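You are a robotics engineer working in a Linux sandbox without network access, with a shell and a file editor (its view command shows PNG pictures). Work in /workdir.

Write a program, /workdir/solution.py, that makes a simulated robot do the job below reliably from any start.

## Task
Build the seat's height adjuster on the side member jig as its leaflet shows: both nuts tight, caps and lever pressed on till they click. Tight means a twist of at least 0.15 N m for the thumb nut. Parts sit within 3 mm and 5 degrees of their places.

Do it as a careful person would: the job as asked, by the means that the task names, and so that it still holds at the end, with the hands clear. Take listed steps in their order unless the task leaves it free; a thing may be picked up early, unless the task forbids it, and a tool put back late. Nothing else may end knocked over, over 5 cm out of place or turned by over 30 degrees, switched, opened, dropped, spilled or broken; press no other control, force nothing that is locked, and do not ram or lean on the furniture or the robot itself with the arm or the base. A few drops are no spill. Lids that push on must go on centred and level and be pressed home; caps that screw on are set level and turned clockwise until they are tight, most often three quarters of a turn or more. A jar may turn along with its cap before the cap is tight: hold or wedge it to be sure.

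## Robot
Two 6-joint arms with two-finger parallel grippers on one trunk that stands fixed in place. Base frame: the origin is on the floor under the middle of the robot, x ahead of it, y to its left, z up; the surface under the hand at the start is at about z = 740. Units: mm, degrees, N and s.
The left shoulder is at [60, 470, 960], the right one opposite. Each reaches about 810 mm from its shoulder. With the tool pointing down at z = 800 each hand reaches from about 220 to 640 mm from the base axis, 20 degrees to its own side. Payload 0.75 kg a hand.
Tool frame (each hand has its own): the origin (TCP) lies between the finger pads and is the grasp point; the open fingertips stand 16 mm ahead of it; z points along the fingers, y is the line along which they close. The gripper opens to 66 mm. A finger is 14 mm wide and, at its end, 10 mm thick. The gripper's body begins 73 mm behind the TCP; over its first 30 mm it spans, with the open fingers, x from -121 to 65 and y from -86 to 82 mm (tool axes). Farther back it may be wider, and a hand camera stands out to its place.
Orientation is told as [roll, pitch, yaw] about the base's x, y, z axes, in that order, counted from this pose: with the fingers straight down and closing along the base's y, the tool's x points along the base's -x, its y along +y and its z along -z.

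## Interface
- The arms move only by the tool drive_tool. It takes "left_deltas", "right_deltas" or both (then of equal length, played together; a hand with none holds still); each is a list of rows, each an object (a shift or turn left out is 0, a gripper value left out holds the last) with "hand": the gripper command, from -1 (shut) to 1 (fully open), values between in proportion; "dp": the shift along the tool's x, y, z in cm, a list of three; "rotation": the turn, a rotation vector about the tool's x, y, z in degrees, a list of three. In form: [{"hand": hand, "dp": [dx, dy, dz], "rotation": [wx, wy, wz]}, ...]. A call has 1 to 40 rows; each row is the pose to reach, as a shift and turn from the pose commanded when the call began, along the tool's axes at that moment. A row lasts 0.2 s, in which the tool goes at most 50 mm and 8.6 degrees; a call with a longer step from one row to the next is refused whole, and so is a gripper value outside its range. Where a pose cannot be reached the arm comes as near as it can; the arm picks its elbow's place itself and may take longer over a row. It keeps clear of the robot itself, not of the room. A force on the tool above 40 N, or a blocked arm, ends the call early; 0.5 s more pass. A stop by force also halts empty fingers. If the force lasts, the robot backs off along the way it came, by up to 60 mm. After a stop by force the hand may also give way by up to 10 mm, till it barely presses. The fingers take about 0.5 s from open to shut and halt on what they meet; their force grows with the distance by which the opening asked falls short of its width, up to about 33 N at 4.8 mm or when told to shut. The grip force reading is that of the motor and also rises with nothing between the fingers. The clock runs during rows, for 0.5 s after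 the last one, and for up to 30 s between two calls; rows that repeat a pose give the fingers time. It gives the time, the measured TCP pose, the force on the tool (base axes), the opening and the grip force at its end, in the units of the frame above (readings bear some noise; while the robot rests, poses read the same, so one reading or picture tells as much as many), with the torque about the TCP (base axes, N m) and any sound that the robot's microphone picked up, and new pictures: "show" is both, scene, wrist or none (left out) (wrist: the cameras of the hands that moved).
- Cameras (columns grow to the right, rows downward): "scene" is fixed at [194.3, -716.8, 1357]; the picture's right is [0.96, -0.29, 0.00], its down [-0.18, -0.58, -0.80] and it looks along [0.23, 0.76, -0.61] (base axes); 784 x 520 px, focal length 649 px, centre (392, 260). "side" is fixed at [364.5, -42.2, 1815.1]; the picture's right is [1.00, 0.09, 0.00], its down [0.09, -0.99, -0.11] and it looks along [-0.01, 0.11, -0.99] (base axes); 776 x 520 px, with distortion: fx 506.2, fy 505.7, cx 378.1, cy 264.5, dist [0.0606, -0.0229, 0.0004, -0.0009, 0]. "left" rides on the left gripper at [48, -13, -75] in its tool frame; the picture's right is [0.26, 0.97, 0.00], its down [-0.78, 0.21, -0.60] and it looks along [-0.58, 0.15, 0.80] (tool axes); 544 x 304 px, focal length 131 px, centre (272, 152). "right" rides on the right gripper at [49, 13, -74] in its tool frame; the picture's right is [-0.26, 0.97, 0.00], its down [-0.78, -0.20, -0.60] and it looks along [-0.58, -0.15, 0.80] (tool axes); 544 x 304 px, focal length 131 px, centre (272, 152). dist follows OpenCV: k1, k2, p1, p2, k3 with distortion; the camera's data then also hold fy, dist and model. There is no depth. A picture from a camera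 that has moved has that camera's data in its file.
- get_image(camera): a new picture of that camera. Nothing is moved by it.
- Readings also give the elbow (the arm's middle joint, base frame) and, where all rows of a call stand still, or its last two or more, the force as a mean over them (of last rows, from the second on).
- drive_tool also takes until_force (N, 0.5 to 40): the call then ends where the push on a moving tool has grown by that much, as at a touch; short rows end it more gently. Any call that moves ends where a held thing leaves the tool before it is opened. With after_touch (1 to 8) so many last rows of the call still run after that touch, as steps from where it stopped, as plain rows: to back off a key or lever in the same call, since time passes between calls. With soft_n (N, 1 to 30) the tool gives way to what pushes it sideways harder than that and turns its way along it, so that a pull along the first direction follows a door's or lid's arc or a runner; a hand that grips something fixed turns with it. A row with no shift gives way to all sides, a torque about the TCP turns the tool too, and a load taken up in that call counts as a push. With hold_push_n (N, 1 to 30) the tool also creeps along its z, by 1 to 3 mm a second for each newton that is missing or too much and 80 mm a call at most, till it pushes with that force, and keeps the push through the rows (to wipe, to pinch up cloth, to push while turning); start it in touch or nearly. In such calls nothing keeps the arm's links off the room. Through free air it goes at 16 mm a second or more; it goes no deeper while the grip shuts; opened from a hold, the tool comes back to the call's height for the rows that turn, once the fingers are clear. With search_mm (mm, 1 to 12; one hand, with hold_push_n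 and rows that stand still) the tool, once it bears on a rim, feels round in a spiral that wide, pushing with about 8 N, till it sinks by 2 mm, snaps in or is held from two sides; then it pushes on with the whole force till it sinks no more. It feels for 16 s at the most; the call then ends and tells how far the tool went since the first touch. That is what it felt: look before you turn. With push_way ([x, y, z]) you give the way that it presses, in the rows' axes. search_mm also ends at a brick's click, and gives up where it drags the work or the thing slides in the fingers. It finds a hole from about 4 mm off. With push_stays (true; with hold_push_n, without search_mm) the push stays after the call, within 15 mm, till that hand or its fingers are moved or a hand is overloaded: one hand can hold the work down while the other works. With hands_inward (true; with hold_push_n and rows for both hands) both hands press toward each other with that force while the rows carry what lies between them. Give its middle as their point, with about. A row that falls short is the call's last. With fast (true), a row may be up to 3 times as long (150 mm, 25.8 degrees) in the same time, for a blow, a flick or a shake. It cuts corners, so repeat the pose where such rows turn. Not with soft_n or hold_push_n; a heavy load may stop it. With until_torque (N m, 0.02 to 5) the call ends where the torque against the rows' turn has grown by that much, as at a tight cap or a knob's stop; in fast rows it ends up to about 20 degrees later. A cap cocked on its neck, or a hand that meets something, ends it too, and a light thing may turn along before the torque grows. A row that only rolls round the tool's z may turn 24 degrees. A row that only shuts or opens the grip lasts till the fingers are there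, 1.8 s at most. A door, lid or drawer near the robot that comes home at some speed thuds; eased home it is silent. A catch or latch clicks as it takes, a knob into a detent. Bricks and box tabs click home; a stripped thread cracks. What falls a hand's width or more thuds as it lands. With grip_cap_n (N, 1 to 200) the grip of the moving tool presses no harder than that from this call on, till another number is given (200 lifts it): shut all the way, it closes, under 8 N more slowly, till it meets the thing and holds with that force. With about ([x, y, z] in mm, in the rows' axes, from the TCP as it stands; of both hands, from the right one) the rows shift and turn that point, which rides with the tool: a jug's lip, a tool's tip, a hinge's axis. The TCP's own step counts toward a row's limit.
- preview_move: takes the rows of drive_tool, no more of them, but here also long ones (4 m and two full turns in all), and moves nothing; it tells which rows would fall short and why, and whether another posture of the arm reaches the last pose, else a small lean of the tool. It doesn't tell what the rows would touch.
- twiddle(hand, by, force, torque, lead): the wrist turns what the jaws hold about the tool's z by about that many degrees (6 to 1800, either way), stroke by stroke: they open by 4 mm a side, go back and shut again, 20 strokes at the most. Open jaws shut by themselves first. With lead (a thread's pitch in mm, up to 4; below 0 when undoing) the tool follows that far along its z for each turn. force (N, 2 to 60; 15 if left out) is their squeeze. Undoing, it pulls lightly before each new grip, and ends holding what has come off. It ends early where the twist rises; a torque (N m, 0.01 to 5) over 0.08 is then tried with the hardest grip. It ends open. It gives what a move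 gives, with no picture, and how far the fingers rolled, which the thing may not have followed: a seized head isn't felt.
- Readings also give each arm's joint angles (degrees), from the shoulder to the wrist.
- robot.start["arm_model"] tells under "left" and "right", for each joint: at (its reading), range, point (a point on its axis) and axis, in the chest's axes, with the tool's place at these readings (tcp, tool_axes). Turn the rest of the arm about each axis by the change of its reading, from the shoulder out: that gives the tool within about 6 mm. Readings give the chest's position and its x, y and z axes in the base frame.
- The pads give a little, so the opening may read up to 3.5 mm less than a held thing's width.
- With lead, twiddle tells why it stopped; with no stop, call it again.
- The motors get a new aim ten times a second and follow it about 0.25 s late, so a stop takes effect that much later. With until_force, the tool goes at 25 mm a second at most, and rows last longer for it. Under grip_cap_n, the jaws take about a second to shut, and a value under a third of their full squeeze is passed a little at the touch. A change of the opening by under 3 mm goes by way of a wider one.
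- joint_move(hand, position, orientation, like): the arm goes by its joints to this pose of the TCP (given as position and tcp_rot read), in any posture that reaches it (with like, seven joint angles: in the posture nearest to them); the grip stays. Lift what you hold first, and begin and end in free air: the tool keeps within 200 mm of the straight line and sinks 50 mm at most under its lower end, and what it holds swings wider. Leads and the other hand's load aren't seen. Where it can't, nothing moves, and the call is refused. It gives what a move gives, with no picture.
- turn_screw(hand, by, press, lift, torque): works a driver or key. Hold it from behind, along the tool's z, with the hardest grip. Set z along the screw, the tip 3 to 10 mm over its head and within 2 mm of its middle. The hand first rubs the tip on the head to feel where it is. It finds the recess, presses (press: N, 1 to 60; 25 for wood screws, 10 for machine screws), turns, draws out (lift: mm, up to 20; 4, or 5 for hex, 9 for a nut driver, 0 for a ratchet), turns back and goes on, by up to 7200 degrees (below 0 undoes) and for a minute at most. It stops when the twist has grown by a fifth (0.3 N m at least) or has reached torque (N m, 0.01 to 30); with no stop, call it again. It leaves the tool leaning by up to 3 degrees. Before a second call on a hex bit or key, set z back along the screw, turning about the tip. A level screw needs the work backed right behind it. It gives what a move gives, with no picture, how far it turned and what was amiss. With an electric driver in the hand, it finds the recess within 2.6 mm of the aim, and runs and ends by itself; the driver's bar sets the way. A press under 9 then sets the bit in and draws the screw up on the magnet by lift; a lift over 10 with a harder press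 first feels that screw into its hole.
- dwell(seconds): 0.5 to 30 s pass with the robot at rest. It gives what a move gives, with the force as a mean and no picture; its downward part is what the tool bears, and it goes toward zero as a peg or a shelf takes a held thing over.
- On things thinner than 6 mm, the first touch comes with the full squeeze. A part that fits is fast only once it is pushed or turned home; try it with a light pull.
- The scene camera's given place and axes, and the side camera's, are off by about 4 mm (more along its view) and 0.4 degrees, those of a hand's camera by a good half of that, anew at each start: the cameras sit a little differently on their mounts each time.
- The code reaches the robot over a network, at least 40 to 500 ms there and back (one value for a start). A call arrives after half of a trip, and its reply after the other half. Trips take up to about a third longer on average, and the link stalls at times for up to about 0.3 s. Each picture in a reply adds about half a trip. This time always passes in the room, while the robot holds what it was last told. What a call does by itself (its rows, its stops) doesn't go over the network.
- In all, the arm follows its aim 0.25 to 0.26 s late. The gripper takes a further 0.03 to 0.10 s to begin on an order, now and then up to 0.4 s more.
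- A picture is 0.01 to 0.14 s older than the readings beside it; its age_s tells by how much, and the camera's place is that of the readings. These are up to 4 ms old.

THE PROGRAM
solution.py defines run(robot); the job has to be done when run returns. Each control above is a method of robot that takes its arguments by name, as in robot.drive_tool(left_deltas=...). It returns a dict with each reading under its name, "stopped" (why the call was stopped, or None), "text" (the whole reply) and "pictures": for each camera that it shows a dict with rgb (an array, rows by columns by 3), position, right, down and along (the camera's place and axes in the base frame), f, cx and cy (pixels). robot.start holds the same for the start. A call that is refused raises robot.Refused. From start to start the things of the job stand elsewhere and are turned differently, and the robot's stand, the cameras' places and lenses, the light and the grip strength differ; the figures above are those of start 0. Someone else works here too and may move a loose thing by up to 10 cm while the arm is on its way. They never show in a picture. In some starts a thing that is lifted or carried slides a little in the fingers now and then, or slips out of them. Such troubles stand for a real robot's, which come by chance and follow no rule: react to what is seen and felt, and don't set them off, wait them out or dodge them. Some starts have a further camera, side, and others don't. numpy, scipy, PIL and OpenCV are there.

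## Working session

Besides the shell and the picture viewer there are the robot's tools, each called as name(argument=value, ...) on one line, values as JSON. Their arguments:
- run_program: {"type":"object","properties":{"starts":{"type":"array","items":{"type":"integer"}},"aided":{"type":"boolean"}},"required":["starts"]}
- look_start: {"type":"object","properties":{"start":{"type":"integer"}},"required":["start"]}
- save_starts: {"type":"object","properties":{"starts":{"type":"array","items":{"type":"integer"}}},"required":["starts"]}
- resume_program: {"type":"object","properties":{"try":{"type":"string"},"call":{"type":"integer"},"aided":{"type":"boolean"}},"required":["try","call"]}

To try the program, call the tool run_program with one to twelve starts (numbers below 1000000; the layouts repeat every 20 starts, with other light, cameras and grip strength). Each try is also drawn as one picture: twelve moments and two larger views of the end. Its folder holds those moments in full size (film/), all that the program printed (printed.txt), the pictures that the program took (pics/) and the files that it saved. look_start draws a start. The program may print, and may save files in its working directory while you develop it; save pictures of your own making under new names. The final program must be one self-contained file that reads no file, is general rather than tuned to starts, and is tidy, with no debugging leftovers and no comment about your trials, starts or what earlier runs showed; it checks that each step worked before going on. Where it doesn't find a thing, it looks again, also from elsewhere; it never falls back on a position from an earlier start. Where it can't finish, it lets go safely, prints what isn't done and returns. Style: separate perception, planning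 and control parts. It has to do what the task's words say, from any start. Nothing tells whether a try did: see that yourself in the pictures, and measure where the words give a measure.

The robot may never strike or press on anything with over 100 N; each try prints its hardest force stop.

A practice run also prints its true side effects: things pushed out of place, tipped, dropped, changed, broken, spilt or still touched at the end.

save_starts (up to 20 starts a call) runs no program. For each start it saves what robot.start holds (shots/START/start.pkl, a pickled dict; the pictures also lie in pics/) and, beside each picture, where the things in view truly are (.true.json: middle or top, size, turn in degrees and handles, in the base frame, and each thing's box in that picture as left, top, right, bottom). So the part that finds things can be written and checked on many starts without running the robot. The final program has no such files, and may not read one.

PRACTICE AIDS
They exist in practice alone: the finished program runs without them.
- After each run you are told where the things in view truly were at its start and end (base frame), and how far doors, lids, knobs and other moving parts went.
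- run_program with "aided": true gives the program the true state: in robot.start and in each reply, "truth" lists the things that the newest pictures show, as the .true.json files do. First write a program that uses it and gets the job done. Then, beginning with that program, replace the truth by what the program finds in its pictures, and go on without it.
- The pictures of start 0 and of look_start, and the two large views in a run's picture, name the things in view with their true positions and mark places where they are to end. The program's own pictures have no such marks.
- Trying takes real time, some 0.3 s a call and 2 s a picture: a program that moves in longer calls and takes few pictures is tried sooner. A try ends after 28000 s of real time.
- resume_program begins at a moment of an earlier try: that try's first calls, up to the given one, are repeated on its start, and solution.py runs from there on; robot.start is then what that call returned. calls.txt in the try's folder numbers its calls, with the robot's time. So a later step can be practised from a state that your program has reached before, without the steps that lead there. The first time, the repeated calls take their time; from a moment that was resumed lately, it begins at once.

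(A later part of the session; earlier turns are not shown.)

```bash
cd /workdir; cat src/s7_hand.py src/s8_job.py
```

```text
@dataclass
class Load:
    """A part in a hand; `held` is its pose in the tool's frame."""
    arm: Arm
    part: Part
    leg: Leg
    held: np.ndarray

    @property
    def pose(self):
        return self.arm.tool @ self.held

    def height_over(self, goal):
        return self.pose[2, 3] - goal[2, 3]

    def tool_for(self, goal, height=0.0):
        return raised(goal, height) @ inverse(self.held)


class Handler:
    """Picks parts up and sets them down, watching them with the hand's camera."""
    SLIDES = [pose(PINCH + (x, 0, z), turn((0, angle * DEG, 0))) @ pose(-PINCH)
              for x in (0, -4, 4) for z in (0, -4, 4, 8) for angle in (0, -7, 7, -14, 14, -22, 22)]

    def __init__(self, rig, scene):
        self.rig, self.scene, self.load = rig, scene, None

    def find(self, part, view):
        """Takes in a view from above; gives the part as it is known then."""
        self.scene.update(view)
        near = [each for each in self.scene.loose_of(part.kind)
                if np.linalg.norm((each.pose - part.pose)[:3, 3]) < 8]
        if not near:
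            raise Trouble(f"the {part.kind.name} is not where it was")
        return self.recognise(near[0], view, part.kind, part.pose, FROM_ABOVE)

    def recognise(self, part, view, kind, before, postures):
        """Refits a part, and makes sure that it lies the way for which its grasp was planned."""
        if (part := self.scene.refit(part, view, postures)) is None:
            raise Trouble(f"the {kind.name} is not where it was")
        turned = wrapped(yaw_of(part.pose) - yaw_of(before))
        if kind.period:
            part.turn_by(level_pose(0, 0, 0, -kind.period * round(turned / kind.period)))
        if part.kind is not kind or (kind.period and part.pose[:3, 0] @ before[:3, 0] < 0.95):
            raise Trouble(f"the {kind.name} does not lie as it seemed to")
        return part

    def confirm(self, part, view):
        if not self.scene.track(part, view):
            self.scene.loose.remove(part)
            raise Trouble(f"the {part.kind.name} is not where it was")

    def pick(self, part, leg):
        """Grips a part."""
        arm, hand = self.rig.use(leg.side), leg.picking
        opening = min(66, leg.width + Planner.PICK_PLAY)
        tool = part.pose @ hand
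        overhead = pose(-30 * unit(tool[:3, 0] * (1, 1, 0))) @ tool
        arm.move(arm.aloft(arm.tool), arm.aloft(overhead), gap=66)
        part = self.find(part, arm.look())
        terrain = Terrain(self.scene, part)
        if np.isinf(terrain.crowding(raised(part.pose @ hand, 3), opening - 3)):
            raise Trouble(f"something has come in the way of the {part.kind.name}")
        askew = not part.kind.period and part.agreement < 0.8 and terrain.props_up(part)
        above = part.kind.shape.top - carry(hand, PINCH)[2] + 8
        arm.move(raised(part.pose @ hand, above + 12), raised(part.pose @ hand, above), gap=opening)
        if part.kind in FROM_ASLANT:
            part = self.recognise(part, arm.look(), part.kind, part.pose, FROM_ASLANT)
        else:
            self.confirm(part, arm.look())
        arm.approach(part.pose @ hand, [PINCH], 1.5, 1.0)
        arm.grip(arm.FIRM if part.kind.period else arm.GENTLE)
        if arm.gap > leg.width + 1:
            arm.grip()
        if abs(arm.gap + 1.2 - leg.width) > 3.5:
            raise Trouble(f"the fingers missed the {part.kind.name}")
        closing = arm.tool[:3, 1]
        miss = (carry(arm.tool, PINCH) - carry(part.pose @ hand, PINCH)) @ closing
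        part.pose = pose(miss * closing * (1, 1, 0)) @ part.pose
        leg.origin = part.pose
        part.turn_by(hand @ inverse(leg.placing))
        part.loosen((0.6, 0.6, 0.2), 1.5)
        self.confirm(part, arm.look())
        self.scene.vacate(part)
        self.load = Load(arm, part, leg, inverse(arm.tool) @ part.pose)
        if askew:
            raise Trouble(f"the {part.kind.name} seems to lie askew")
        return self.load

    def watch(self, load):
        """Sees how a part lies in the hand, where it may have slid; gives the view."""
        view, part, before = load.arm.look(), load.part, load.part.agreement
        part.pose = load.pose
        part.loosen(0.3, 1.5)
        if not self.scene.track(part, view) or part.agreement < before - 0.15:
            guesses = [load.arm.tool @ slide @ load.held for slide in self.SLIDES]
            best = self.scene.best_fit(part.kind, guesses, view, 1.5, 3)
            note('SLID?', before, part.agreement, best.agreement, twist_between(load.pose, best.pose) / (1, 1, 1, DEG, DEG, DEG))
            if best.agreement > max(part.agreement + 0.12, 0.5):
                part.pose, part.doubt, part.agreement = best.pose, best.doubt, best.agreement
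            elif part.agreement < 0.35:
                raise Trouble(f"the {part.kind.name} is not seen in the hand")
        load.held = inverse(load.arm.tool) @ part.pose
        return view

    def carry_over(self, load, hover):
        """Takes the load to a pose of the tool, no higher than is needed."""
        arm, kind = load.arm, load.part.kind
        underside = carry(load.held, kind.shape.points * (1, 1, 0) - (0, 0, kind.sag))
        points = np.vstack([underside, *hand_points(arm.gap)])
        corners = Terrain(self.scene).route(arm.way_to(raised(hover, 8)), points)
        note('route', *[np.round(carry(each, PINCH) - (0, 0, TABLE_Z)) for each in corners])
        arm.move(corners[0], *corners, hover, pace=26)

    def let_go(self, load):
        load.arm.open(min(66, load.leg.width + Planner.PLACE_PLAY))
        self.load = None

    @staticmethod
    def withdraw(arm, part):
        arm.move(raised(arm.tool, part.kind.shape.top + 12), pace=15)

    def put_down(self, load):
        """Sets the load on its resting place, or lets it go just above if the fingers reach lower."""
        arm, part, leg = load.arm, load.part, load.leg
        goal = leg.rest @ leg.spin @ leg.tip
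        tips = carry(load.tool_for(goal), hand_points(arm.gap)[0])[:, 2].min()
        goal = raised(goal, max(0, leg.rest[2, 3] + 1 - tips))
        self.carry_over(load, load.tool_for(goal, 12))
        with suppress(Trouble):
            self.watch(load)
        arm.move(load.tool_for(goal, 3), pace=8)
        arm.lower(load.height_over(goal) + 1)
        place, kind = load.pose @ inverse(leg.tip), leg.becomes or part.kind
        self.let_go(load)
        part = Part(kind, level_pose(*place[:2, 3], leg.rest[2, 3], yaw_of(place) * (kind.period > 0)))
        part.loosen((2, 2, 0.6), (0.1, 0.1, 3))
        self.scene.loose.append(part)
        self.withdraw(arm, part)

    def free_hand(self, seat):
        """Empties and lifts the hand after trouble: a part stays on its seat, or is put down."""
        arm, load, self.load = self.rig.active, self.load, None
        if load and arm.holding and not seat.takes(load.pose, self.rig.calibration.jig, play=9):
            Planner(self.scene, load.part).nearest_rest(load.leg, arm.tool)
            self.put_down(load)
            return
        if arm.opening < arm.gap + 5:
            arm.open(min(66, arm.gap + 9))
        arm.move(raised(arm.tool, 25), arm.aloft(raised(arm.tool, 25)), pace=15)


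class Fitter:
    """Mounts a part on one seat, and checks that it sits right and holds."""
    LEAD, STROKE, TIGHT, STEEPEST = 1.25, 150 * DEG, 0.21, 17 * DEG
    FEELERS = ((0, 0), (0, 0), (1.1, 0), (-1.1, 0), (0, 1.1), (0, -1.1), (0, 0), (2, 0), (-2, 0))

    def __init__(self, handler, seat):
        self.handler, self.rig, self.scene, self.seat = handler, handler.rig, handler.scene, seat
        self.rig.clicked, self.tight, self.turn_left = False, False, None
        self.stroke, self.visited = self.STROKE, False
        self.place = self.rig.calibration.jig @ seat.pose

    @property
    def fast(self):
        return self.rig.clicked if self.seat.pressed else self.tight or self.seat.kind is not NUT

    def holds(self, at):
        return self.seat.takes(at, self.rig.calibration.jig)

    # ---- with the part in the hand

    def line_up(self, load, height, tolerance, aside=(0, 0)):
        """Brings the load's holes just over their pins, or a little aside; gives its goal as seen."""
        self.place = self.scene.jig_as_seen(self.handler.watch(load), load.part) @ self.seat.pose
        spin, period = yaw_of(inverse(self.place) @ load.pose), self.seat.kind.period
        goal = self.place @ level_pose(0, 0, 0, period * round(spin / period) if period else spin)
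        note('miss', twist_between(goal, load.pose) / (1, 1, 1, DEG, DEG, DEG), 'held', load.held[:3, 3])
        tool = load.tool_for(goal, height + 2.5)
        load.arm.approach(pose(tool[:3, :2] @ aside * (1, 1, 0)) @ tool,
                          carry(load.held, self.seat.kind.holes), tolerance, 1.8)
        note('entry', (load.pose - goal)[:3, 3])
        return goal

    def sink(self, load, goal, height, enough):
        """Lowers the load toward a height over its goal; tells whether it got low enough."""
        for _ in range(2):
            if load.height_over(goal) > enough and not self.rig.clicked:
                load.arm.lower(load.height_over(goal) - height)
        return self.rig.clicked or load.height_over(goal) <= enough

    def thread(self, load):
        """Lowers a part over its pins until it rests; feels round for them if it lands on top."""
        arm, seat, jammed = load.arm, self.seat, False
        entered = max(seat.entry - 2.5, (seat.entry + seat.rest) / 2)
        if not self.holds(load.pose):
            self.handler.carry_over(load, load.tool_for(self.place @ load.leg.spin, seat.clear + 9))
            if seat.clear > seat.entry:
                self.line_up(load, seat.clear, 1.5)
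        if not seat.kind.period:
            arm.grip()
        for aside in self.FEELERS:
            goal = self.line_up(load, seat.entry, 0.65, aside)
            on = self.sink(load, goal, max(seat.entry - 6, seat.rest - 1.5), entered)
            note('in', (load.pose - goal)[:3, 3], arm.force)
            if on and self.holds(load.pose):
                self.sink(load, goal, seat.rest - 1.5, seat.rest + 1.2)
                note('down', (load.pose - goal)[:3, 3], arm.force, self.rig.clicked)
                down = load.height_over(goal) < seat.rest + 4
                if self.rig.clicked or not seat.pressed or jammed or down and self.holds(load.pose):
                    return
                jammed = True
            arm.move(raised(arm.tool, seat.entry + 6 - load.height_over(goal)), pace=7)
        arm.move(raised(arm.tool, seat.clear - seat.entry + 5), pace=7)
        raise Trouble(f"the {seat.name} would not go on")

    def press(self, arm, *forces):
        """Presses down harder and harder, until there is a click."""
        for force in forces:
            if not self.rig.clicked:
                arm.push(force)
                note('push', force, carry(arm.tool, PINCH) - self.place[:3, 3], arm.force, self.rig.clicked)

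    def screw(self, load):
        """Runs a nut down its stud, stroke by stroke, until the fingers slip on it.

        A tilted hand pries at the nut except near the roll with which it came, so the last
        strokes are short ones about that roll, and all are shorter after an interruption.
        """
        arm, tool, firm = load.arm, load.arm.tool, 0
        level, slant = arm.joints[5], np.linalg.norm(tool[:2, 2])
        tool = pose(self.place[:3, 3] - carry(tool, (0, 0, FINGERTIP_Z - 5)) + (0, 0, 5)) @ tool
        note('span', np.linalg.norm(arm.kinematics.wrist(tool)), 'level', level / DEG, 'slant', slant / DEG, 'left', self.turn_left / DEG)
        stroke, self.stroke = self.stroke, max(40 * DEG, 0.6 * self.stroke)
        if self.turn_left > 2 * stroke and level < self.STROKE:
            arm.roll_to(min(level + stroke, self.STROKE))
            self.turn_left -= arm.joints[5] - level
        for _ in range(40):
            half = np.clip(self.turn_left / 2, 30 * DEG, stroke)
            middle = np.clip(level, half - self.STROKE, self.STROKE - half)
            arm.hold(raised(tool, max(2 + (25 if half > 35 * DEG else 19) * slant, 4,
                                      4 + self.LEAD * self.turn_left / (2 * np.pi))))
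            self.handler.let_go(load)
            arm.roll_to(middle - half)
            note('  return', half / DEG, carry(arm.tool, PINCH) - self.place[:3, 3], arm.force)
            arm.grip()
            twists, near_end = [], self.turn_left < 90 * DEG
            self.turn_left -= 2 * half
            for share in (-0.25, 0.15, 0.55, 0.9) if near_end else (1,):
                arm.roll_to(middle + share * half)
                twists.append(arm.twist)
                if abs(arm.gap + 1.5 - load.leg.width) > 4:
                    raise Trouble("the fingers slid off the nut")
            note('  twists', np.array(twists), arm.force)
            firm += near_end and np.mean(twists) > 0.6 * self.TIGHT
            if firm > 3 or firm > 1 and max(twists) > self.TIGHT:
                self.tight = True
                return
        raise Trouble("the nut did not get tight")

    def start_nut(self, load):
        """Screws a nut on; a steeply tilted hand only starts it, and leaves it for a new grasp."""
        arm, per_mm = load.arm, 2 * np.pi / self.LEAD
        if self.holds(load.pose):
            if self.turn_left is None:
                self.turn_left = per_mm * max(0, load.height_over(self.place) - 1.5)
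            arm.grip()
            arm.push(8)
            return self.screw(load)
        self.thread(load)
        self.turn_left = per_mm * (self.seat.rest - 0.3)
        if np.linalg.norm(arm.tool[:2, 2]) < self.STEEPEST:
            return self.screw(load)
        arm.roll_to(arm.joints[5] + 40 * DEG)
        self.turn_left -= 40 * DEG
        return None

    def fit(self, load):
        """Mounts a part that is in the hand, and draws the hand away."""
        self.visited = True
        if self.seat.kind is NUT:
            self.start_nut(load)
        else:
            self.thread(load)
        if self.seat.pressed:
            self.press(load.arm, 10, 15)
        self.handler.let_go(load)
        self.handler.withdraw(load.arm, load.part)

    # ---- with the hand empty

    def look_at_seat(self, ahead):
        """Looks down at the seat from the arm's own side, with it so far ahead of the camera."""
        arm, (x, y, z) = self.rig.active, self.place[:3, 3]
        way = unit((self.place[:3, 3] - arm.kinematics.shoulder) * (1, 1, 0))
        tool = hand_pose(x, y, z + 45, np.arctan2(way[1], way[0]))
        arm.move(arm.aloft(arm.tool), arm.aloft(pose((48 - ahead) * way) @ tool), gap=66)
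        return arm.look()

    def part_in(self, view, thorough):
        """The part as this view shows it on the seat, or None; and whether it sits right."""
        seat, kind = self.seat, self.seat.kind
        place = self.scene.jig_as_seen(view) @ seat.pose if thorough else self.place
        guesses = [place]
        if thorough:
            guesses += [raised(place, height) for height in np.arange(3, seat.clear + 1, 3)]
        if thorough and seat.kind.stored:
            guesses += [raised(place, abs(lift) / 2) @ pose(axes=turn((0, lift / 100, 0)))
                        for lift in (-14, -7, 7, 14)]
        part = self.scene.best_fit(kind, guesses, view, (1, 1, 2), 2, favour=0.06)
        misses = carry(part.pose, kind.holes) - carry(place, kind.holes)
        turned = np.linalg.norm(twist_between(place, part.pose)[3:])
        note('SEATED', seat.name, thorough, part.agreement, *misses, turned / DEG, self.rig.reply['t'])
        if part.agreement < (0.6 if thorough else 0.45) or not self.holds(part.pose):
            return None, False
        return part, np.linalg.norm(misses, axis=1).max() < 3.2 and turned < 5 * DEG

    def inspect(self, trusted):
        """Gives the part on the seat, or None, and whether it sits right.

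        The view from where the hand is will do if the fitting went well, though not for a
        link, either end of which may have caught on its collar.
        """
        if trusted and not self.seat.kind.stored:
            part, right = self.part_in(self.rig.active.look(), thorough=False)
            if right:
                return part, True
        findings = [self.part_in(self.look_at_seat(ahead), thorough=True) for ahead in (70, 20)]
        findings = [(part, right) for part, right in findings if part]
        return min(findings, key=lambda finding: finding[1], default=(None, False))

    def press_home(self, part):
        """Presses on a part with the fingertips, right over its pin."""
        leg = Planner(self.scene, part, part.kind.pushes).in_place()
        if np.isinf(leg.cost):
            return
        arm, tool = self.rig.use(leg.side), part.pose @ leg.picking
        arm.move(arm.aloft(arm.tool), arm.aloft(raised(tool, 16)), raised(tool, 12), gap=leg.width)
        arm.approach(raised(tool, 5), [PINCH], 1.2, 1.5)
        arm.lower(5)
        self.press(arm, 12, 18, 24, 27)
        self.handler.withdraw(arm, part)

    def settle(self, trusted):
        """Tells whether the seat is filled for good; a part that is only on it counts as loose."""
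        part, right = self.inspect(trusted)
        if part and self.seat.pressed and not self.fast:
            self.press_home(part)
            part, right = self.inspect(trusted=False)
        if right and self.fast:
            part.pose = self.rig.calibration.jig @ self.seat.pose
            self.scene.mounted.append(part)
            return True
        if part:
            self.scene.loose.append(part)
        return False


# ======================================================================================
# The job
# ======================================================================================

@dataclass
class Seat:
    """Where a part belongs in the jig's frame, and from how far above it is put there."""
    kind: Kind
    name: str
    pose: np.ndarray
    clear: float            # its foot is above the pins here
    entry: float = None     # the close fit begins here
    rest: float = 0.0       # it lies here before it is pressed or screwed home
    pressed: bool = False

    def __post_init__(self):
        self.entry = self.entry or self.clear

    def takes(self, at, jig, play=3.5):
        """Whether a part with this pose is on the seat's pins."""
        misses = carry(at, self.kind.holes) - carry(jig @ self.pose, self.kind.holes)[:, None]
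        return ((np.linalg.norm(misses[..., :2], axis=2) < play)
                & (misses[..., 2] < self.clear)).any(0).all()


def link_seat(kind, name, first, second):
    (x, y), (dx, dy) = np.add(first, second) / 2, np.subtract(second, first)
    return Seat(kind, name, level_pose(x, y, MEMBER_TOP + 2.3, np.arctan2(dy, dx)), 17.7, 7.7)


PINS = {"rear pivot": REAR_PIN, "front pivot": FRONT_PIN,
        "rear rail pin": REAR_RAIL_PIN, "front rail pin": FRONT_RAIL_PIN}
SHAFT = (30, -18)
BUSH_SEATS = [Seat(BUSH, f"bush on the {name}", level_pose(*PINS[name], MEMBER_TOP), 20)
              for name in ("rear pivot", "front pivot")]
LINK_SEATS = [link_seat(TOOTHED_LINK, "toothed link", REAR_PIN, REAR_RAIL_PIN),
              link_seat(FRONT_LINK, "front link", FRONT_PIN, FRONT_RAIL_PIN)]
CAP_SEATS = [Seat(CAP, f"cap on the {name}", level_pose(*pin, MEMBER_TOP + 10), 10, pressed=True)
             for name, pin in PINS.items()]
RATCHET_SEAT = Seat(RATCHET, "ratchet unit", level_pose(*SHAFT, MEMBER_TOP), 40)
NUT_SEATS = [Seat(NUT, f"nut on the {name} stud", level_pose(*stud, MEMBER_TOP + 29.7), 10.3, rest=7.4)
             for name, stud in zip(("far", "near"), STUDS)]
LEVER_SEAT = Seat(LEVER, "lever", level_pose(*SHAFT, MEMBER_TOP + 30, np.pi / 2), 10.7, pressed=True)
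HUB_SEAT = Seat(HUB_CAP, "hub cap", level_pose(*SHAFT, MEMBER_TOP + 41.5), 3.5, pressed=True)
SEATS = [*BUSH_SEATS, *LINK_SEATS, *CAP_SEATS, RATCHET_SEAT, *NUT_SEATS, LEVER_SEAT, HUB_SEAT]


class Job:
    """Fills the seats in the leaflet's order."""
    TRIES = 24

    def __init__(self, robot):
        self.rig = Rig(robot)
        self.scene = Scene(self.rig.calibration)
        self.surveyor = Surveyor(self.rig, self.scene)
        self.handler = Handler(self.rig, self.scene)
        self.to_do = list(SEATS)
        self.last_seen, self.failures = np.array([400, 0, TABLE_Z]), 0

    def lacks(self, kind):
        return len(self.scene.loose_of(kind)) < sum(seat.kind is kind for seat in self.to_do)

    def choose(self, seat):
        """The part that is easiest to take to a seat, and the first leg of its way."""
        jig, options = self.rig.calibration.jig, []
        for part in self.scene.loose_of(seat.kind):
            planner = Planner(self.scene, part, failures=self.failures)
            if part.kind.righted:
                options.append((part, planner.righting()))
            elif seat.takes(part.pose, jig):
                options = [(part, planner.in_place())]
                break
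            else:
                options.append((part, planner.first_leg(jig @ seat.pose, seat.clear + 5)))
        part, leg = min(options, key=lambda option: option[1].cost)
        if np.isinf(leg.cost):
            raise Trouble(f"no grasp takes the {seat.name} to its place")
        note(seat.name, leg.side, 'cost', leg.cost, 'tilt', np.arccos(-leg.picking[2, 2]) / DEG, leg.rest is not None, part.middle, 'w', leg.width, leg.becomes is not None)
        return part, leg

    def attempt(self, fitter):
        """One pick and place; tells whether the seat is filled after it."""
        seat = fitter.seat
        if self.lacks(seat.kind):
            self.surveyor.search(seat.kind, self.last_seen)
        part, leg = self.choose(seat)
        self.last_seen = part.middle
        load = self.handler.pick(part, leg)
        if leg.rest is not None:
            self.handler.put_down(load)
            return False
        fitter.fit(load)
        return fitter.settle(trusted=True)

    def recover(self, fitter):
        """Frees the hand after trouble; tells whether the seat is filled all the same."""
        if self.handler.load:
            self.last_seen = carry(self.rig.active.tool, PINCH)
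        self.handler.free_hand(fitter.seat)
        return fitter.visited and self.lacks(fitter.seat.kind) and fitter.settle(trusted=False)

    def mount(self, seat):
        fitter = Fitter(self.handler, seat)
        step, self.failures = self.attempt, 0
        for _ in range(self.TRIES):
            try:
                if step(fitter):
                    return
                step = self.attempt
            except Hopeless:
                raise
            except Trouble as trouble:
                print(f"{seat.name}: {trouble}")
                note('TROUBLE', trouble, self.rig.reply['t'])
                step, self.failures = self.recover, self.failures + 1
        raise Trouble(f"the {seat.name} was given up")

    def work(self):
        self.surveyor.survey()
        while self.to_do:
            self.mount(self.to_do[0])
            self.to_do.pop(0)

    def finish(self):
        """Lets go, takes the hands clear and tells how things stand."""
        if self.to_do:
            with suppress(Trouble):
                self.handler.free_hand(self.to_do[0])
        for arm in self.rig.arms.values():
            if not arm.parked:
                with suppress(Trouble):
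                    arm.park()
        if self.to_do:
            print("Not done:", ", ".join(seat.name for seat in self.to_do))
        else:
            print("The height adjuster is built.")
```

```bash
cd /workdir; cat src/s0_common.py src/s5_control.py
```

```text
"""Builds the seat height adjuster on the side member jig, as its leaflet shows.

Perception  finds the jig and the parts in the hand cameras' pictures, and calibrates the
            arms against the jig.
Planning    chooses the hand, the grasp and the way for each part.
Control     moves the soft arms and works the grippers.
The job     takes the leaflet's steps in their order and checks each one.

Lengths are in mm and angles in radians. A pose is a 4 x 4 matrix; a twist is a shift followed
by a rotation vector.
"""
from contextlib import suppress
from copy import copy
from dataclasses import dataclass, field, replace
from functools import cached_property

import cv2
import numpy as np
from scipy.spatial.transform import Rotation

DEG = np.pi / 180
SIDES = ("left", "right")
TABLE_Z = 740.0
TOOL_DOWN = np.diag([-1.0, 1.0, -1.0])


class Trouble(Exception):
    """A step did not work as planned."""


class Hopeless(Trouble):
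    """A step cannot be done, however often it is tried."""


# ======================================================================================
# Geometry
# ======================================================================================

def turn(vector):
    return cv2.Rodrigues(np.asarray(vector, float))[0]


def pose(position=(0, 0, 0), axes=np.eye(3)):
    matrix = np.eye(4)
    matrix[:3, :3], matrix[:3, 3] = axes, position
    return matrix


def level_pose(x, y, z, yaw=0.0):
    return pose((x, y, z), turn((0, 0, yaw)))


def inverse(matrix):
    return pose(-matrix[:3, :3].T @ matrix[:3, 3], matrix[:3, :3].T)


def carry(matrix, points):
    return np.asarray(points, float) @ matrix[:3, :3].T + matrix[:3, 3]


def raised(matrix, height):
    return pose((0, 0, height)) @ matrix


def twisted(matrix, twist):
    """The pose after a twist along its own axes."""
    return matrix @ pose(twist[:3], turn(twist[3:]))


def twist_between(first, second):
    step = inverse(first) @ second
    return np.r_[step[:3, 3], Rotation.from_matrix(step[:3, :3]).as_rotvec()]


def adjoint(matrix):
    """Maps twists from the frame of a pose to the frame that the pose is given in."""
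    axes = matrix[:3, :3]
    return np.block([[axes, np.cross(matrix[:3, 3], axes.T).T], [np.zeros((3, 3)), axes]])


def yaw_of(matrix):
    return np.arctan2(matrix[1, 0], matrix[0, 0])


def wrapped(angle):
    return (angle + np.pi) % (2 * np.pi) - np.pi


def unit(vectors):
    return vectors / (np.linalg.norm(vectors, axis=-1, keepdims=True) + 1e-12)


def spread(shift, angle):
    """Covariance of a twist from its standard deviations in mm and degrees."""
    return np.diag(np.r_[np.ones(3) * shift, np.ones(3) * np.asarray(angle) * DEG] ** 2)


def read_pose(reply, side):
    axes = Rotation.from_euler("xyz", reply[side + "_tcp_rot"], degrees=True).as_matrix()
    return pose(reply[side + "_position"], axes @ TOOL_DOWN)


class Kinematics:
    """An arm with a ball wrist. Joints: waist, shoulder, elbow, forearm, pitch, roll."""

    def __init__(self, start, side):
        model = start["arm_model"][side]
        points = np.array(model["point"]) + np.round(start["chest position"])
        self.shoulder = points[1]
        self.upper_arm = np.linalg.norm(points[3] - points[1])
        self.forearm = np.linalg.norm(points[5] - points[3])
        self.longest_span = self.upper_arm + self.forearm
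        self.hand = np.linalg.norm(np.subtract(model["tcp"], model["point"][5]))

    def frames(self, joints):
        """The tool's pose, and the twist that each joint gives, in the base frame."""
        axes, point, twists = np.eye(3), self.shoulder, []
        lengths = (0, self.upper_arm, self.forearm, 0, self.hand, 0)
        for angle, axis, length in zip(joints, (2, 1, 1, 2, 1, 2), lengths):
            twists.append((point, axes[:, axis]))
            axes = axes @ turn(np.eye(3)[axis] * angle)
            point = point + length * axes[:, 2]
        points, directions = np.swapaxes(twists, 0, 1)
        return pose(point, axes), np.vstack([np.cross(points, directions).T, directions.T])

    def tool(self, joints):
        return self.frames(joints)[0]

    def wrist(self, tools):
        """From the shoulder to the wrist."""
        return tools[..., :3, 3] - self.hand * tools[..., :3, 2] - self.shoulder

    def joints(self, tools):
        """The elbow-up posture for poses; beyond its reach the arm is stretched toward them."""
        wrist = self.wrist(tools)
        x, y, z = np.moveaxis(wrist, -1, 0)
        a, b, span = self.upper_arm, self.forearm, np.linalg.norm(wrist, axis=-1)
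        waist, slope = np.arctan2(y, x), np.arctan2(np.hypot(x, y), z)
        upper = slope - np.arccos(np.minimum(1, (a * a + span * span - b * b) / (2 * a * span)))
        lower = slope + np.arccos(np.minimum(1, (b * b + span * span - a * a) / (2 * b * span)))
        forward, left, up = np.moveaxis(tools[..., :3, :3], (-2, -1), (0, 1))
        outward = np.cos(waist) * forward + np.sin(waist) * left
        aside = np.cos(waist) * left - np.sin(waist) * forward
        across = np.cos(lower) * outward - np.sin(lower) * up
        along = np.sin(lower) * outward + np.cos(lower) * up
        return np.stack([waist, upper, lower - upper, np.arctan2(aside[2], across[2]),
                         np.arccos(np.clip(along[2], -1, 1)), np.arctan2(along[1], -along[0])], -1)

    def leverage(self, joints):
        """The wrist's distance ahead of the shoulder and of the elbow, in half metres."""
        outer = self.forearm * np.sin(joints[..., 1] + joints[..., 2])
        return np.stack([outer + self.upper_arm * np.sin(joints[..., 1]), outer], -1) / 500


# ======================================================================================
# Control
# ======================================================================================

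class Rig:
    """The robot, its latest readings and what is known of its errors."""

    def __init__(self, robot):
        self.robot, self.reply, self.clicked = robot, robot.start, False
        kinematics = {side: Kinematics(robot.start, side) for side in SIDES}
        self.calibration = Calibration(robot.start, kinematics)
        self.arms = {side: Arm(self, side, kinematics[side]) for side in SIDES}
        self.active = self.arms[SIDES[0]]

    def call(self, control, **arguments):
        try:
            self.reply = getattr(self.robot, control)(**arguments)
        except self.robot.Refused as refusal:
            raise Trouble(f"{control} was refused: {refusal}") from refusal
        self.listen(self.reply)
        return self.reply

    def picture(self, side):
        reply = self.robot.get_image(camera=side)
        self.listen(reply)
        return reply["pictures"][side]

    def listen(self, reply):
        sounds = str(reply.get("heard", ""))
        self.clicked = "snap" in sounds or "click" in sounds or self.clicked and "pop" not in sounds

    def use(self, side):
        """Gives one arm the room over the table."""
        for arm in self.arms.values():
            if arm.side != side and not arm.parked:
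                arm.park()
        self.active = self.arms[side]
        self.active.parked = False
        return self.active


class Arm:
    """Moves one soft arm.

    Friction lets a joint rest anywhere in a band round its aim, so an aim lies ahead of its
    goal by half that band. `command` is the pose last commanded, or None where the robot has
    changed it.
    """
    ROW_SHIFT, ROW_TURN, ROW_ROLL, MOST_ROWS = 45.0, 8 * DEG, 22 * DEG, 40
    GENTLE, FIRM = 9, 200

    def __init__(self, rig, side, kinematics):
        self.rig, self.side, self.kinematics = rig, side, kinematics
        self.calibration = rig.calibration
        self.sign = 1 if side == "left" else -1
        self.command, self.opening, self.parked = None, 66, False
        self.lens = carry(inverse(read_pose(rig.reply, side)), rig.reply["pictures"][side]["position"])

    # ---- readings

    @property
    def joints(self):
        return self.kinematics.joints(read_pose(self.rig.reply, self.side))

    @property
    def tool(self):
        return self.calibration.tool(self.side, self.joints)

    @property
    def gap(self):
        return self.rig.reply[self.side + "_finger_gap"]

    @property
    def holding(self):
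        return self.gap > 3 and self.opening == 0

    @property
    def force(self):
        return np.array(self.rig.reply[self.side + "_wrist_force"])

    @property
    def twist(self):
        """The torque against a clockwise roll of the tool, in N m."""
        return -self.tool[:3, 2] @ self.rig.reply[self.side + "_ft_torque"]

    def look(self):
        """A view taken with the arm at rest."""
        for _ in range(4):
            picture = self.rig.picture(self.side)
            lens = carry(read_pose(self.rig.reply, self.side), self.lens)
            note('   drift', np.linalg.norm(picture["position"] - lens))
            if np.linalg.norm(picture["position"] - lens) < 1:
                break
            self.rig.call("dwell", seconds=0.6)
        view = View(picture, self.side, self.joints, self.gap)
        mount = self.calibration.mount(self.side)
        view.cover_fingers(mount)
        view.camera = self.tool @ mount
        return view

    # ---- friction

    def aim(self, joints, lean):
        """The aim under which the arm rests at these joints, leaning from -1 to 1 in each band."""
        load = self.kinematics.leverage(joints)[0]
        droop = np.array([0, 0.2 - 1.65 * load, -0.35, 0, 0, 0])
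        band = np.array([0.16, 0.45 + 0.75 * load, 0.4, 0.12, 0.16, 0.19])
        return joints + (droop + lean * band) * DEG

    @property
    def lean(self):
        if self.command is None:
            return np.zeros(6)
        middle = self.aim(self.joints, 0)
        return (self.kinematics.joints(self.command) - middle) / (self.aim(self.joints, 1) - middle)

    # ---- commands

    def row(self, twist=np.zeros(6), gap=None):
        row = {"dp": (twist[:3] / 10).tolist(), "rotation": (twist[3:] / DEG).tolist()}
        if gap is not None:
            row["hand"], self.opening = float(np.clip(gap / 33 - 1, -1, 1)), gap
        return row

    def drive(self, rows, **options):
        reply = self.rig.call("drive_tool", **{self.side + "_deltas": rows}, **options)
        if reply["stopped"] or "hold_push_n" in options or "out of reach" in reply["text"]:
            self.command = None
        return reply

    def send(self, aims, gap=None, **options):
        """Plays a list of joint aims; tells why it was stopped, if it was."""
        known = self.command is not None
        before = self.command if known else self.kinematics.tool(self.aim(self.joints, 0))
        poses, last = [], before
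        for aim in aims:
            step = twist_between(last, self.kinematics.tool(aim))
            count = int(1 + max(np.linalg.norm(step[:3]) / self.ROW_SHIFT,
                                np.linalg.norm(step[3:]) / self.ROW_TURN))
            poses += [twisted(last, step * (k + 1) / count) for k in range(count)]
            last = poses[-1]
        for first in range(0, len(poses), self.MOST_ROWS):
            batch = poses[first:first + self.MOST_ROWS]
            rows = [self.row(twist_between(before, at), gap) for at in batch]
            stopped = self.drive(rows, **options)["stopped"]
            if stopped:
                return stopped
            before = batch[-1]
        self.command = last if known and self.command is not None else None
        return None

    def only_let_go(self, stopped):
        """Whether a stop says no more than that open fingers have parted from a thing."""
        return bool(stopped) and self.opening > 0 and "left the tool" in stopped

    def check(self, stopped):
        if stopped:
            raise Trouble(f"the {self.side} arm was stopped: {stopped}")

    def set_command(self, aim):
        """Commands a near aim outright, which is more exact than rows and makes it known again."""
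        tool = self.kinematics.tool(aim)
        angles = Rotation.from_matrix(tool[:3, :3] @ TOOL_DOWN).as_euler("xyz", degrees=True)
        try:
            reply = self.rig.call("joint_move", hand=self.side, position=tool[:3, 3].tolist(),
                                  orientation=angles.tolist(),
                                  like=list(self.rig.reply[self.side + "_joint angles"]))
        except Trouble:
            return self.send([aim])
        self.command = None if reply["stopped"] else tool
        return reply["stopped"]

    def aims_along(self, path):
        aims, lean, last = [], self.lean.clip(-1, 1), self.joints
        for joints in path:
            lean = np.clip(lean + (joints - last) / (0.1 * DEG), -1, 1)
            aims.append(self.aim(joints, lean))
            last = joints
        return aims + aims[-1:]

    def posture(self, tool):
        """The readings for a true pose, or for one nearer by, so that the elbow stays bent."""
        joints = self.calibration.readings(self.side, within_reach(self.kinematics, tool, 605))
        return self.kinematics.joints(within_reach(self.kinematics, self.kinematics.tool(joints)))

    def move(self, *tools, gap=None, pace=36.0):
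        """Goes through these true poses in free air, easing in and out of each."""
        for _ in range(2):
            path = [self.joints]
            for tool in tools:
                path += sweep(self.kinematics, path[-1], self.posture(tool), pace)
            aims = self.aims_along(path[1:])
            stopped = self.send(aims, gap)
            if not self.only_let_go(stopped):
                break
        self.check(stopped)
        if self.command is None:
            self.set_command(aims[-1])

    def way_to(self, tool):
        """The true poses that a move to this one passes, close together."""
        path = [self.joints] + sweep(self.kinematics, self.joints, self.posture(tool), 10)
        return np.array([self.calibration.tool(self.side, joints) for joints in path])

    @staticmethod
    def aloft(tool):
        """The pose at the height at which an empty hand travels."""
        tips = carry(tool, (3, 0, FINGERTIP_Z))[2]
        return raised(tool, max(0, TRAVEL_Z - tips))

    def park(self):
        self.move(self.aloft(self.tool), hand_pose(350, 480 * self.sign, 950))
        self.parked = True

    def approach(self, tool, points, across, along, rise=7.0):
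        """Comes down to a pose, again if need be, until these points of the tool are close enough."""
        offset = np.zeros(3)
        for attempt in range(10):
            goal = pose(offset) @ tool
            for step in (raised(goal, rise), goal):
                self.check(self.set_command(self.aims_along([self.posture(step)])[0]))
            misses = carry(tool, points) - carry(self.tool, points)
            miss, slack = misses.mean(0), 1 + 0.02 * attempt * (attempt + 3)
            note('   approach', attempt, miss, np.linalg.norm(misses[:, :2], axis=1).max())
            if (np.linalg.norm(misses[:, :2], axis=1).max() < across * slack
                    and abs(miss[2]) < along * slack):
                return
            offset = np.clip(offset + miss / min(attempt + 2.5, 4), -6, 6)
        raise Trouble(f"the {self.side} hand did not get to its place")

    def lower(self, depth):
        """Goes on straight down; a joint that is under way keeps the lead of its aim."""
        start, lean = self.joints, self.lean
        step = self.calibration.readings(self.side, raised(self.tool, -depth)) - start
        way = np.sign(step) * (abs(step) > 0.1 * DEG)
        lean = np.where(way == 0, lean, way * np.clip(way * lean, 0.7, 1.5))
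        if depth < 12:
            self.set_command(self.aim(start + step, lean))
        else:
            shares = np.linspace(0, 1, 2 + int(depth / 4))[1:]
            self.send([self.aim(start + share * step, lean) for share in (*shares, 1)])

    def push(self, force, rows=3, **options):
        """Presses straight down for a while."""
        way = (self.tool[2, :3] * -1).tolist()
        return self.drive([self.row()] * rows, hold_push_n=force, push_way=way, **options)

    def open(self, gap):
        self.drive([self.row(gap=gap)])

    def grip(self, force=FIRM):
        self.drive([self.row(gap=0)], grip_cap_n=force)

    def hold(self, tool):
        """Aims at a near pose, whatever its roll, for the arm to creep to while its wrist rolls.

        Half the friction is gone then.
        """
        joints = self.joints
        goal = np.r_[self.calibration.readings(self.side, tool)[:5], joints[5]]
        aim = self.aim(goal, 0.5 * np.clip((goal - joints) / (0.15 * DEG), -1, 1))
        if self.command is None:
            self.set_command(aim)
        else:
            self.check(self.send([aim]))

    def roll_to(self, angle):
        """Turns the last joint alone."""
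        for _ in range(2):
            way = np.eye(6)[5] * (angle - self.joints[5])
            shares = np.linspace(0, 1, 2 + int(abs(way[5]) / self.ROW_ROLL))[1:]
            if self.command is not None:
                self.command = twisted(self.command, way)
            stopped = self.drive([self.row(way * share) for share in shares])["stopped"]
            if not self.only_let_go(stopped):
                break
        self.check(stopped)
```

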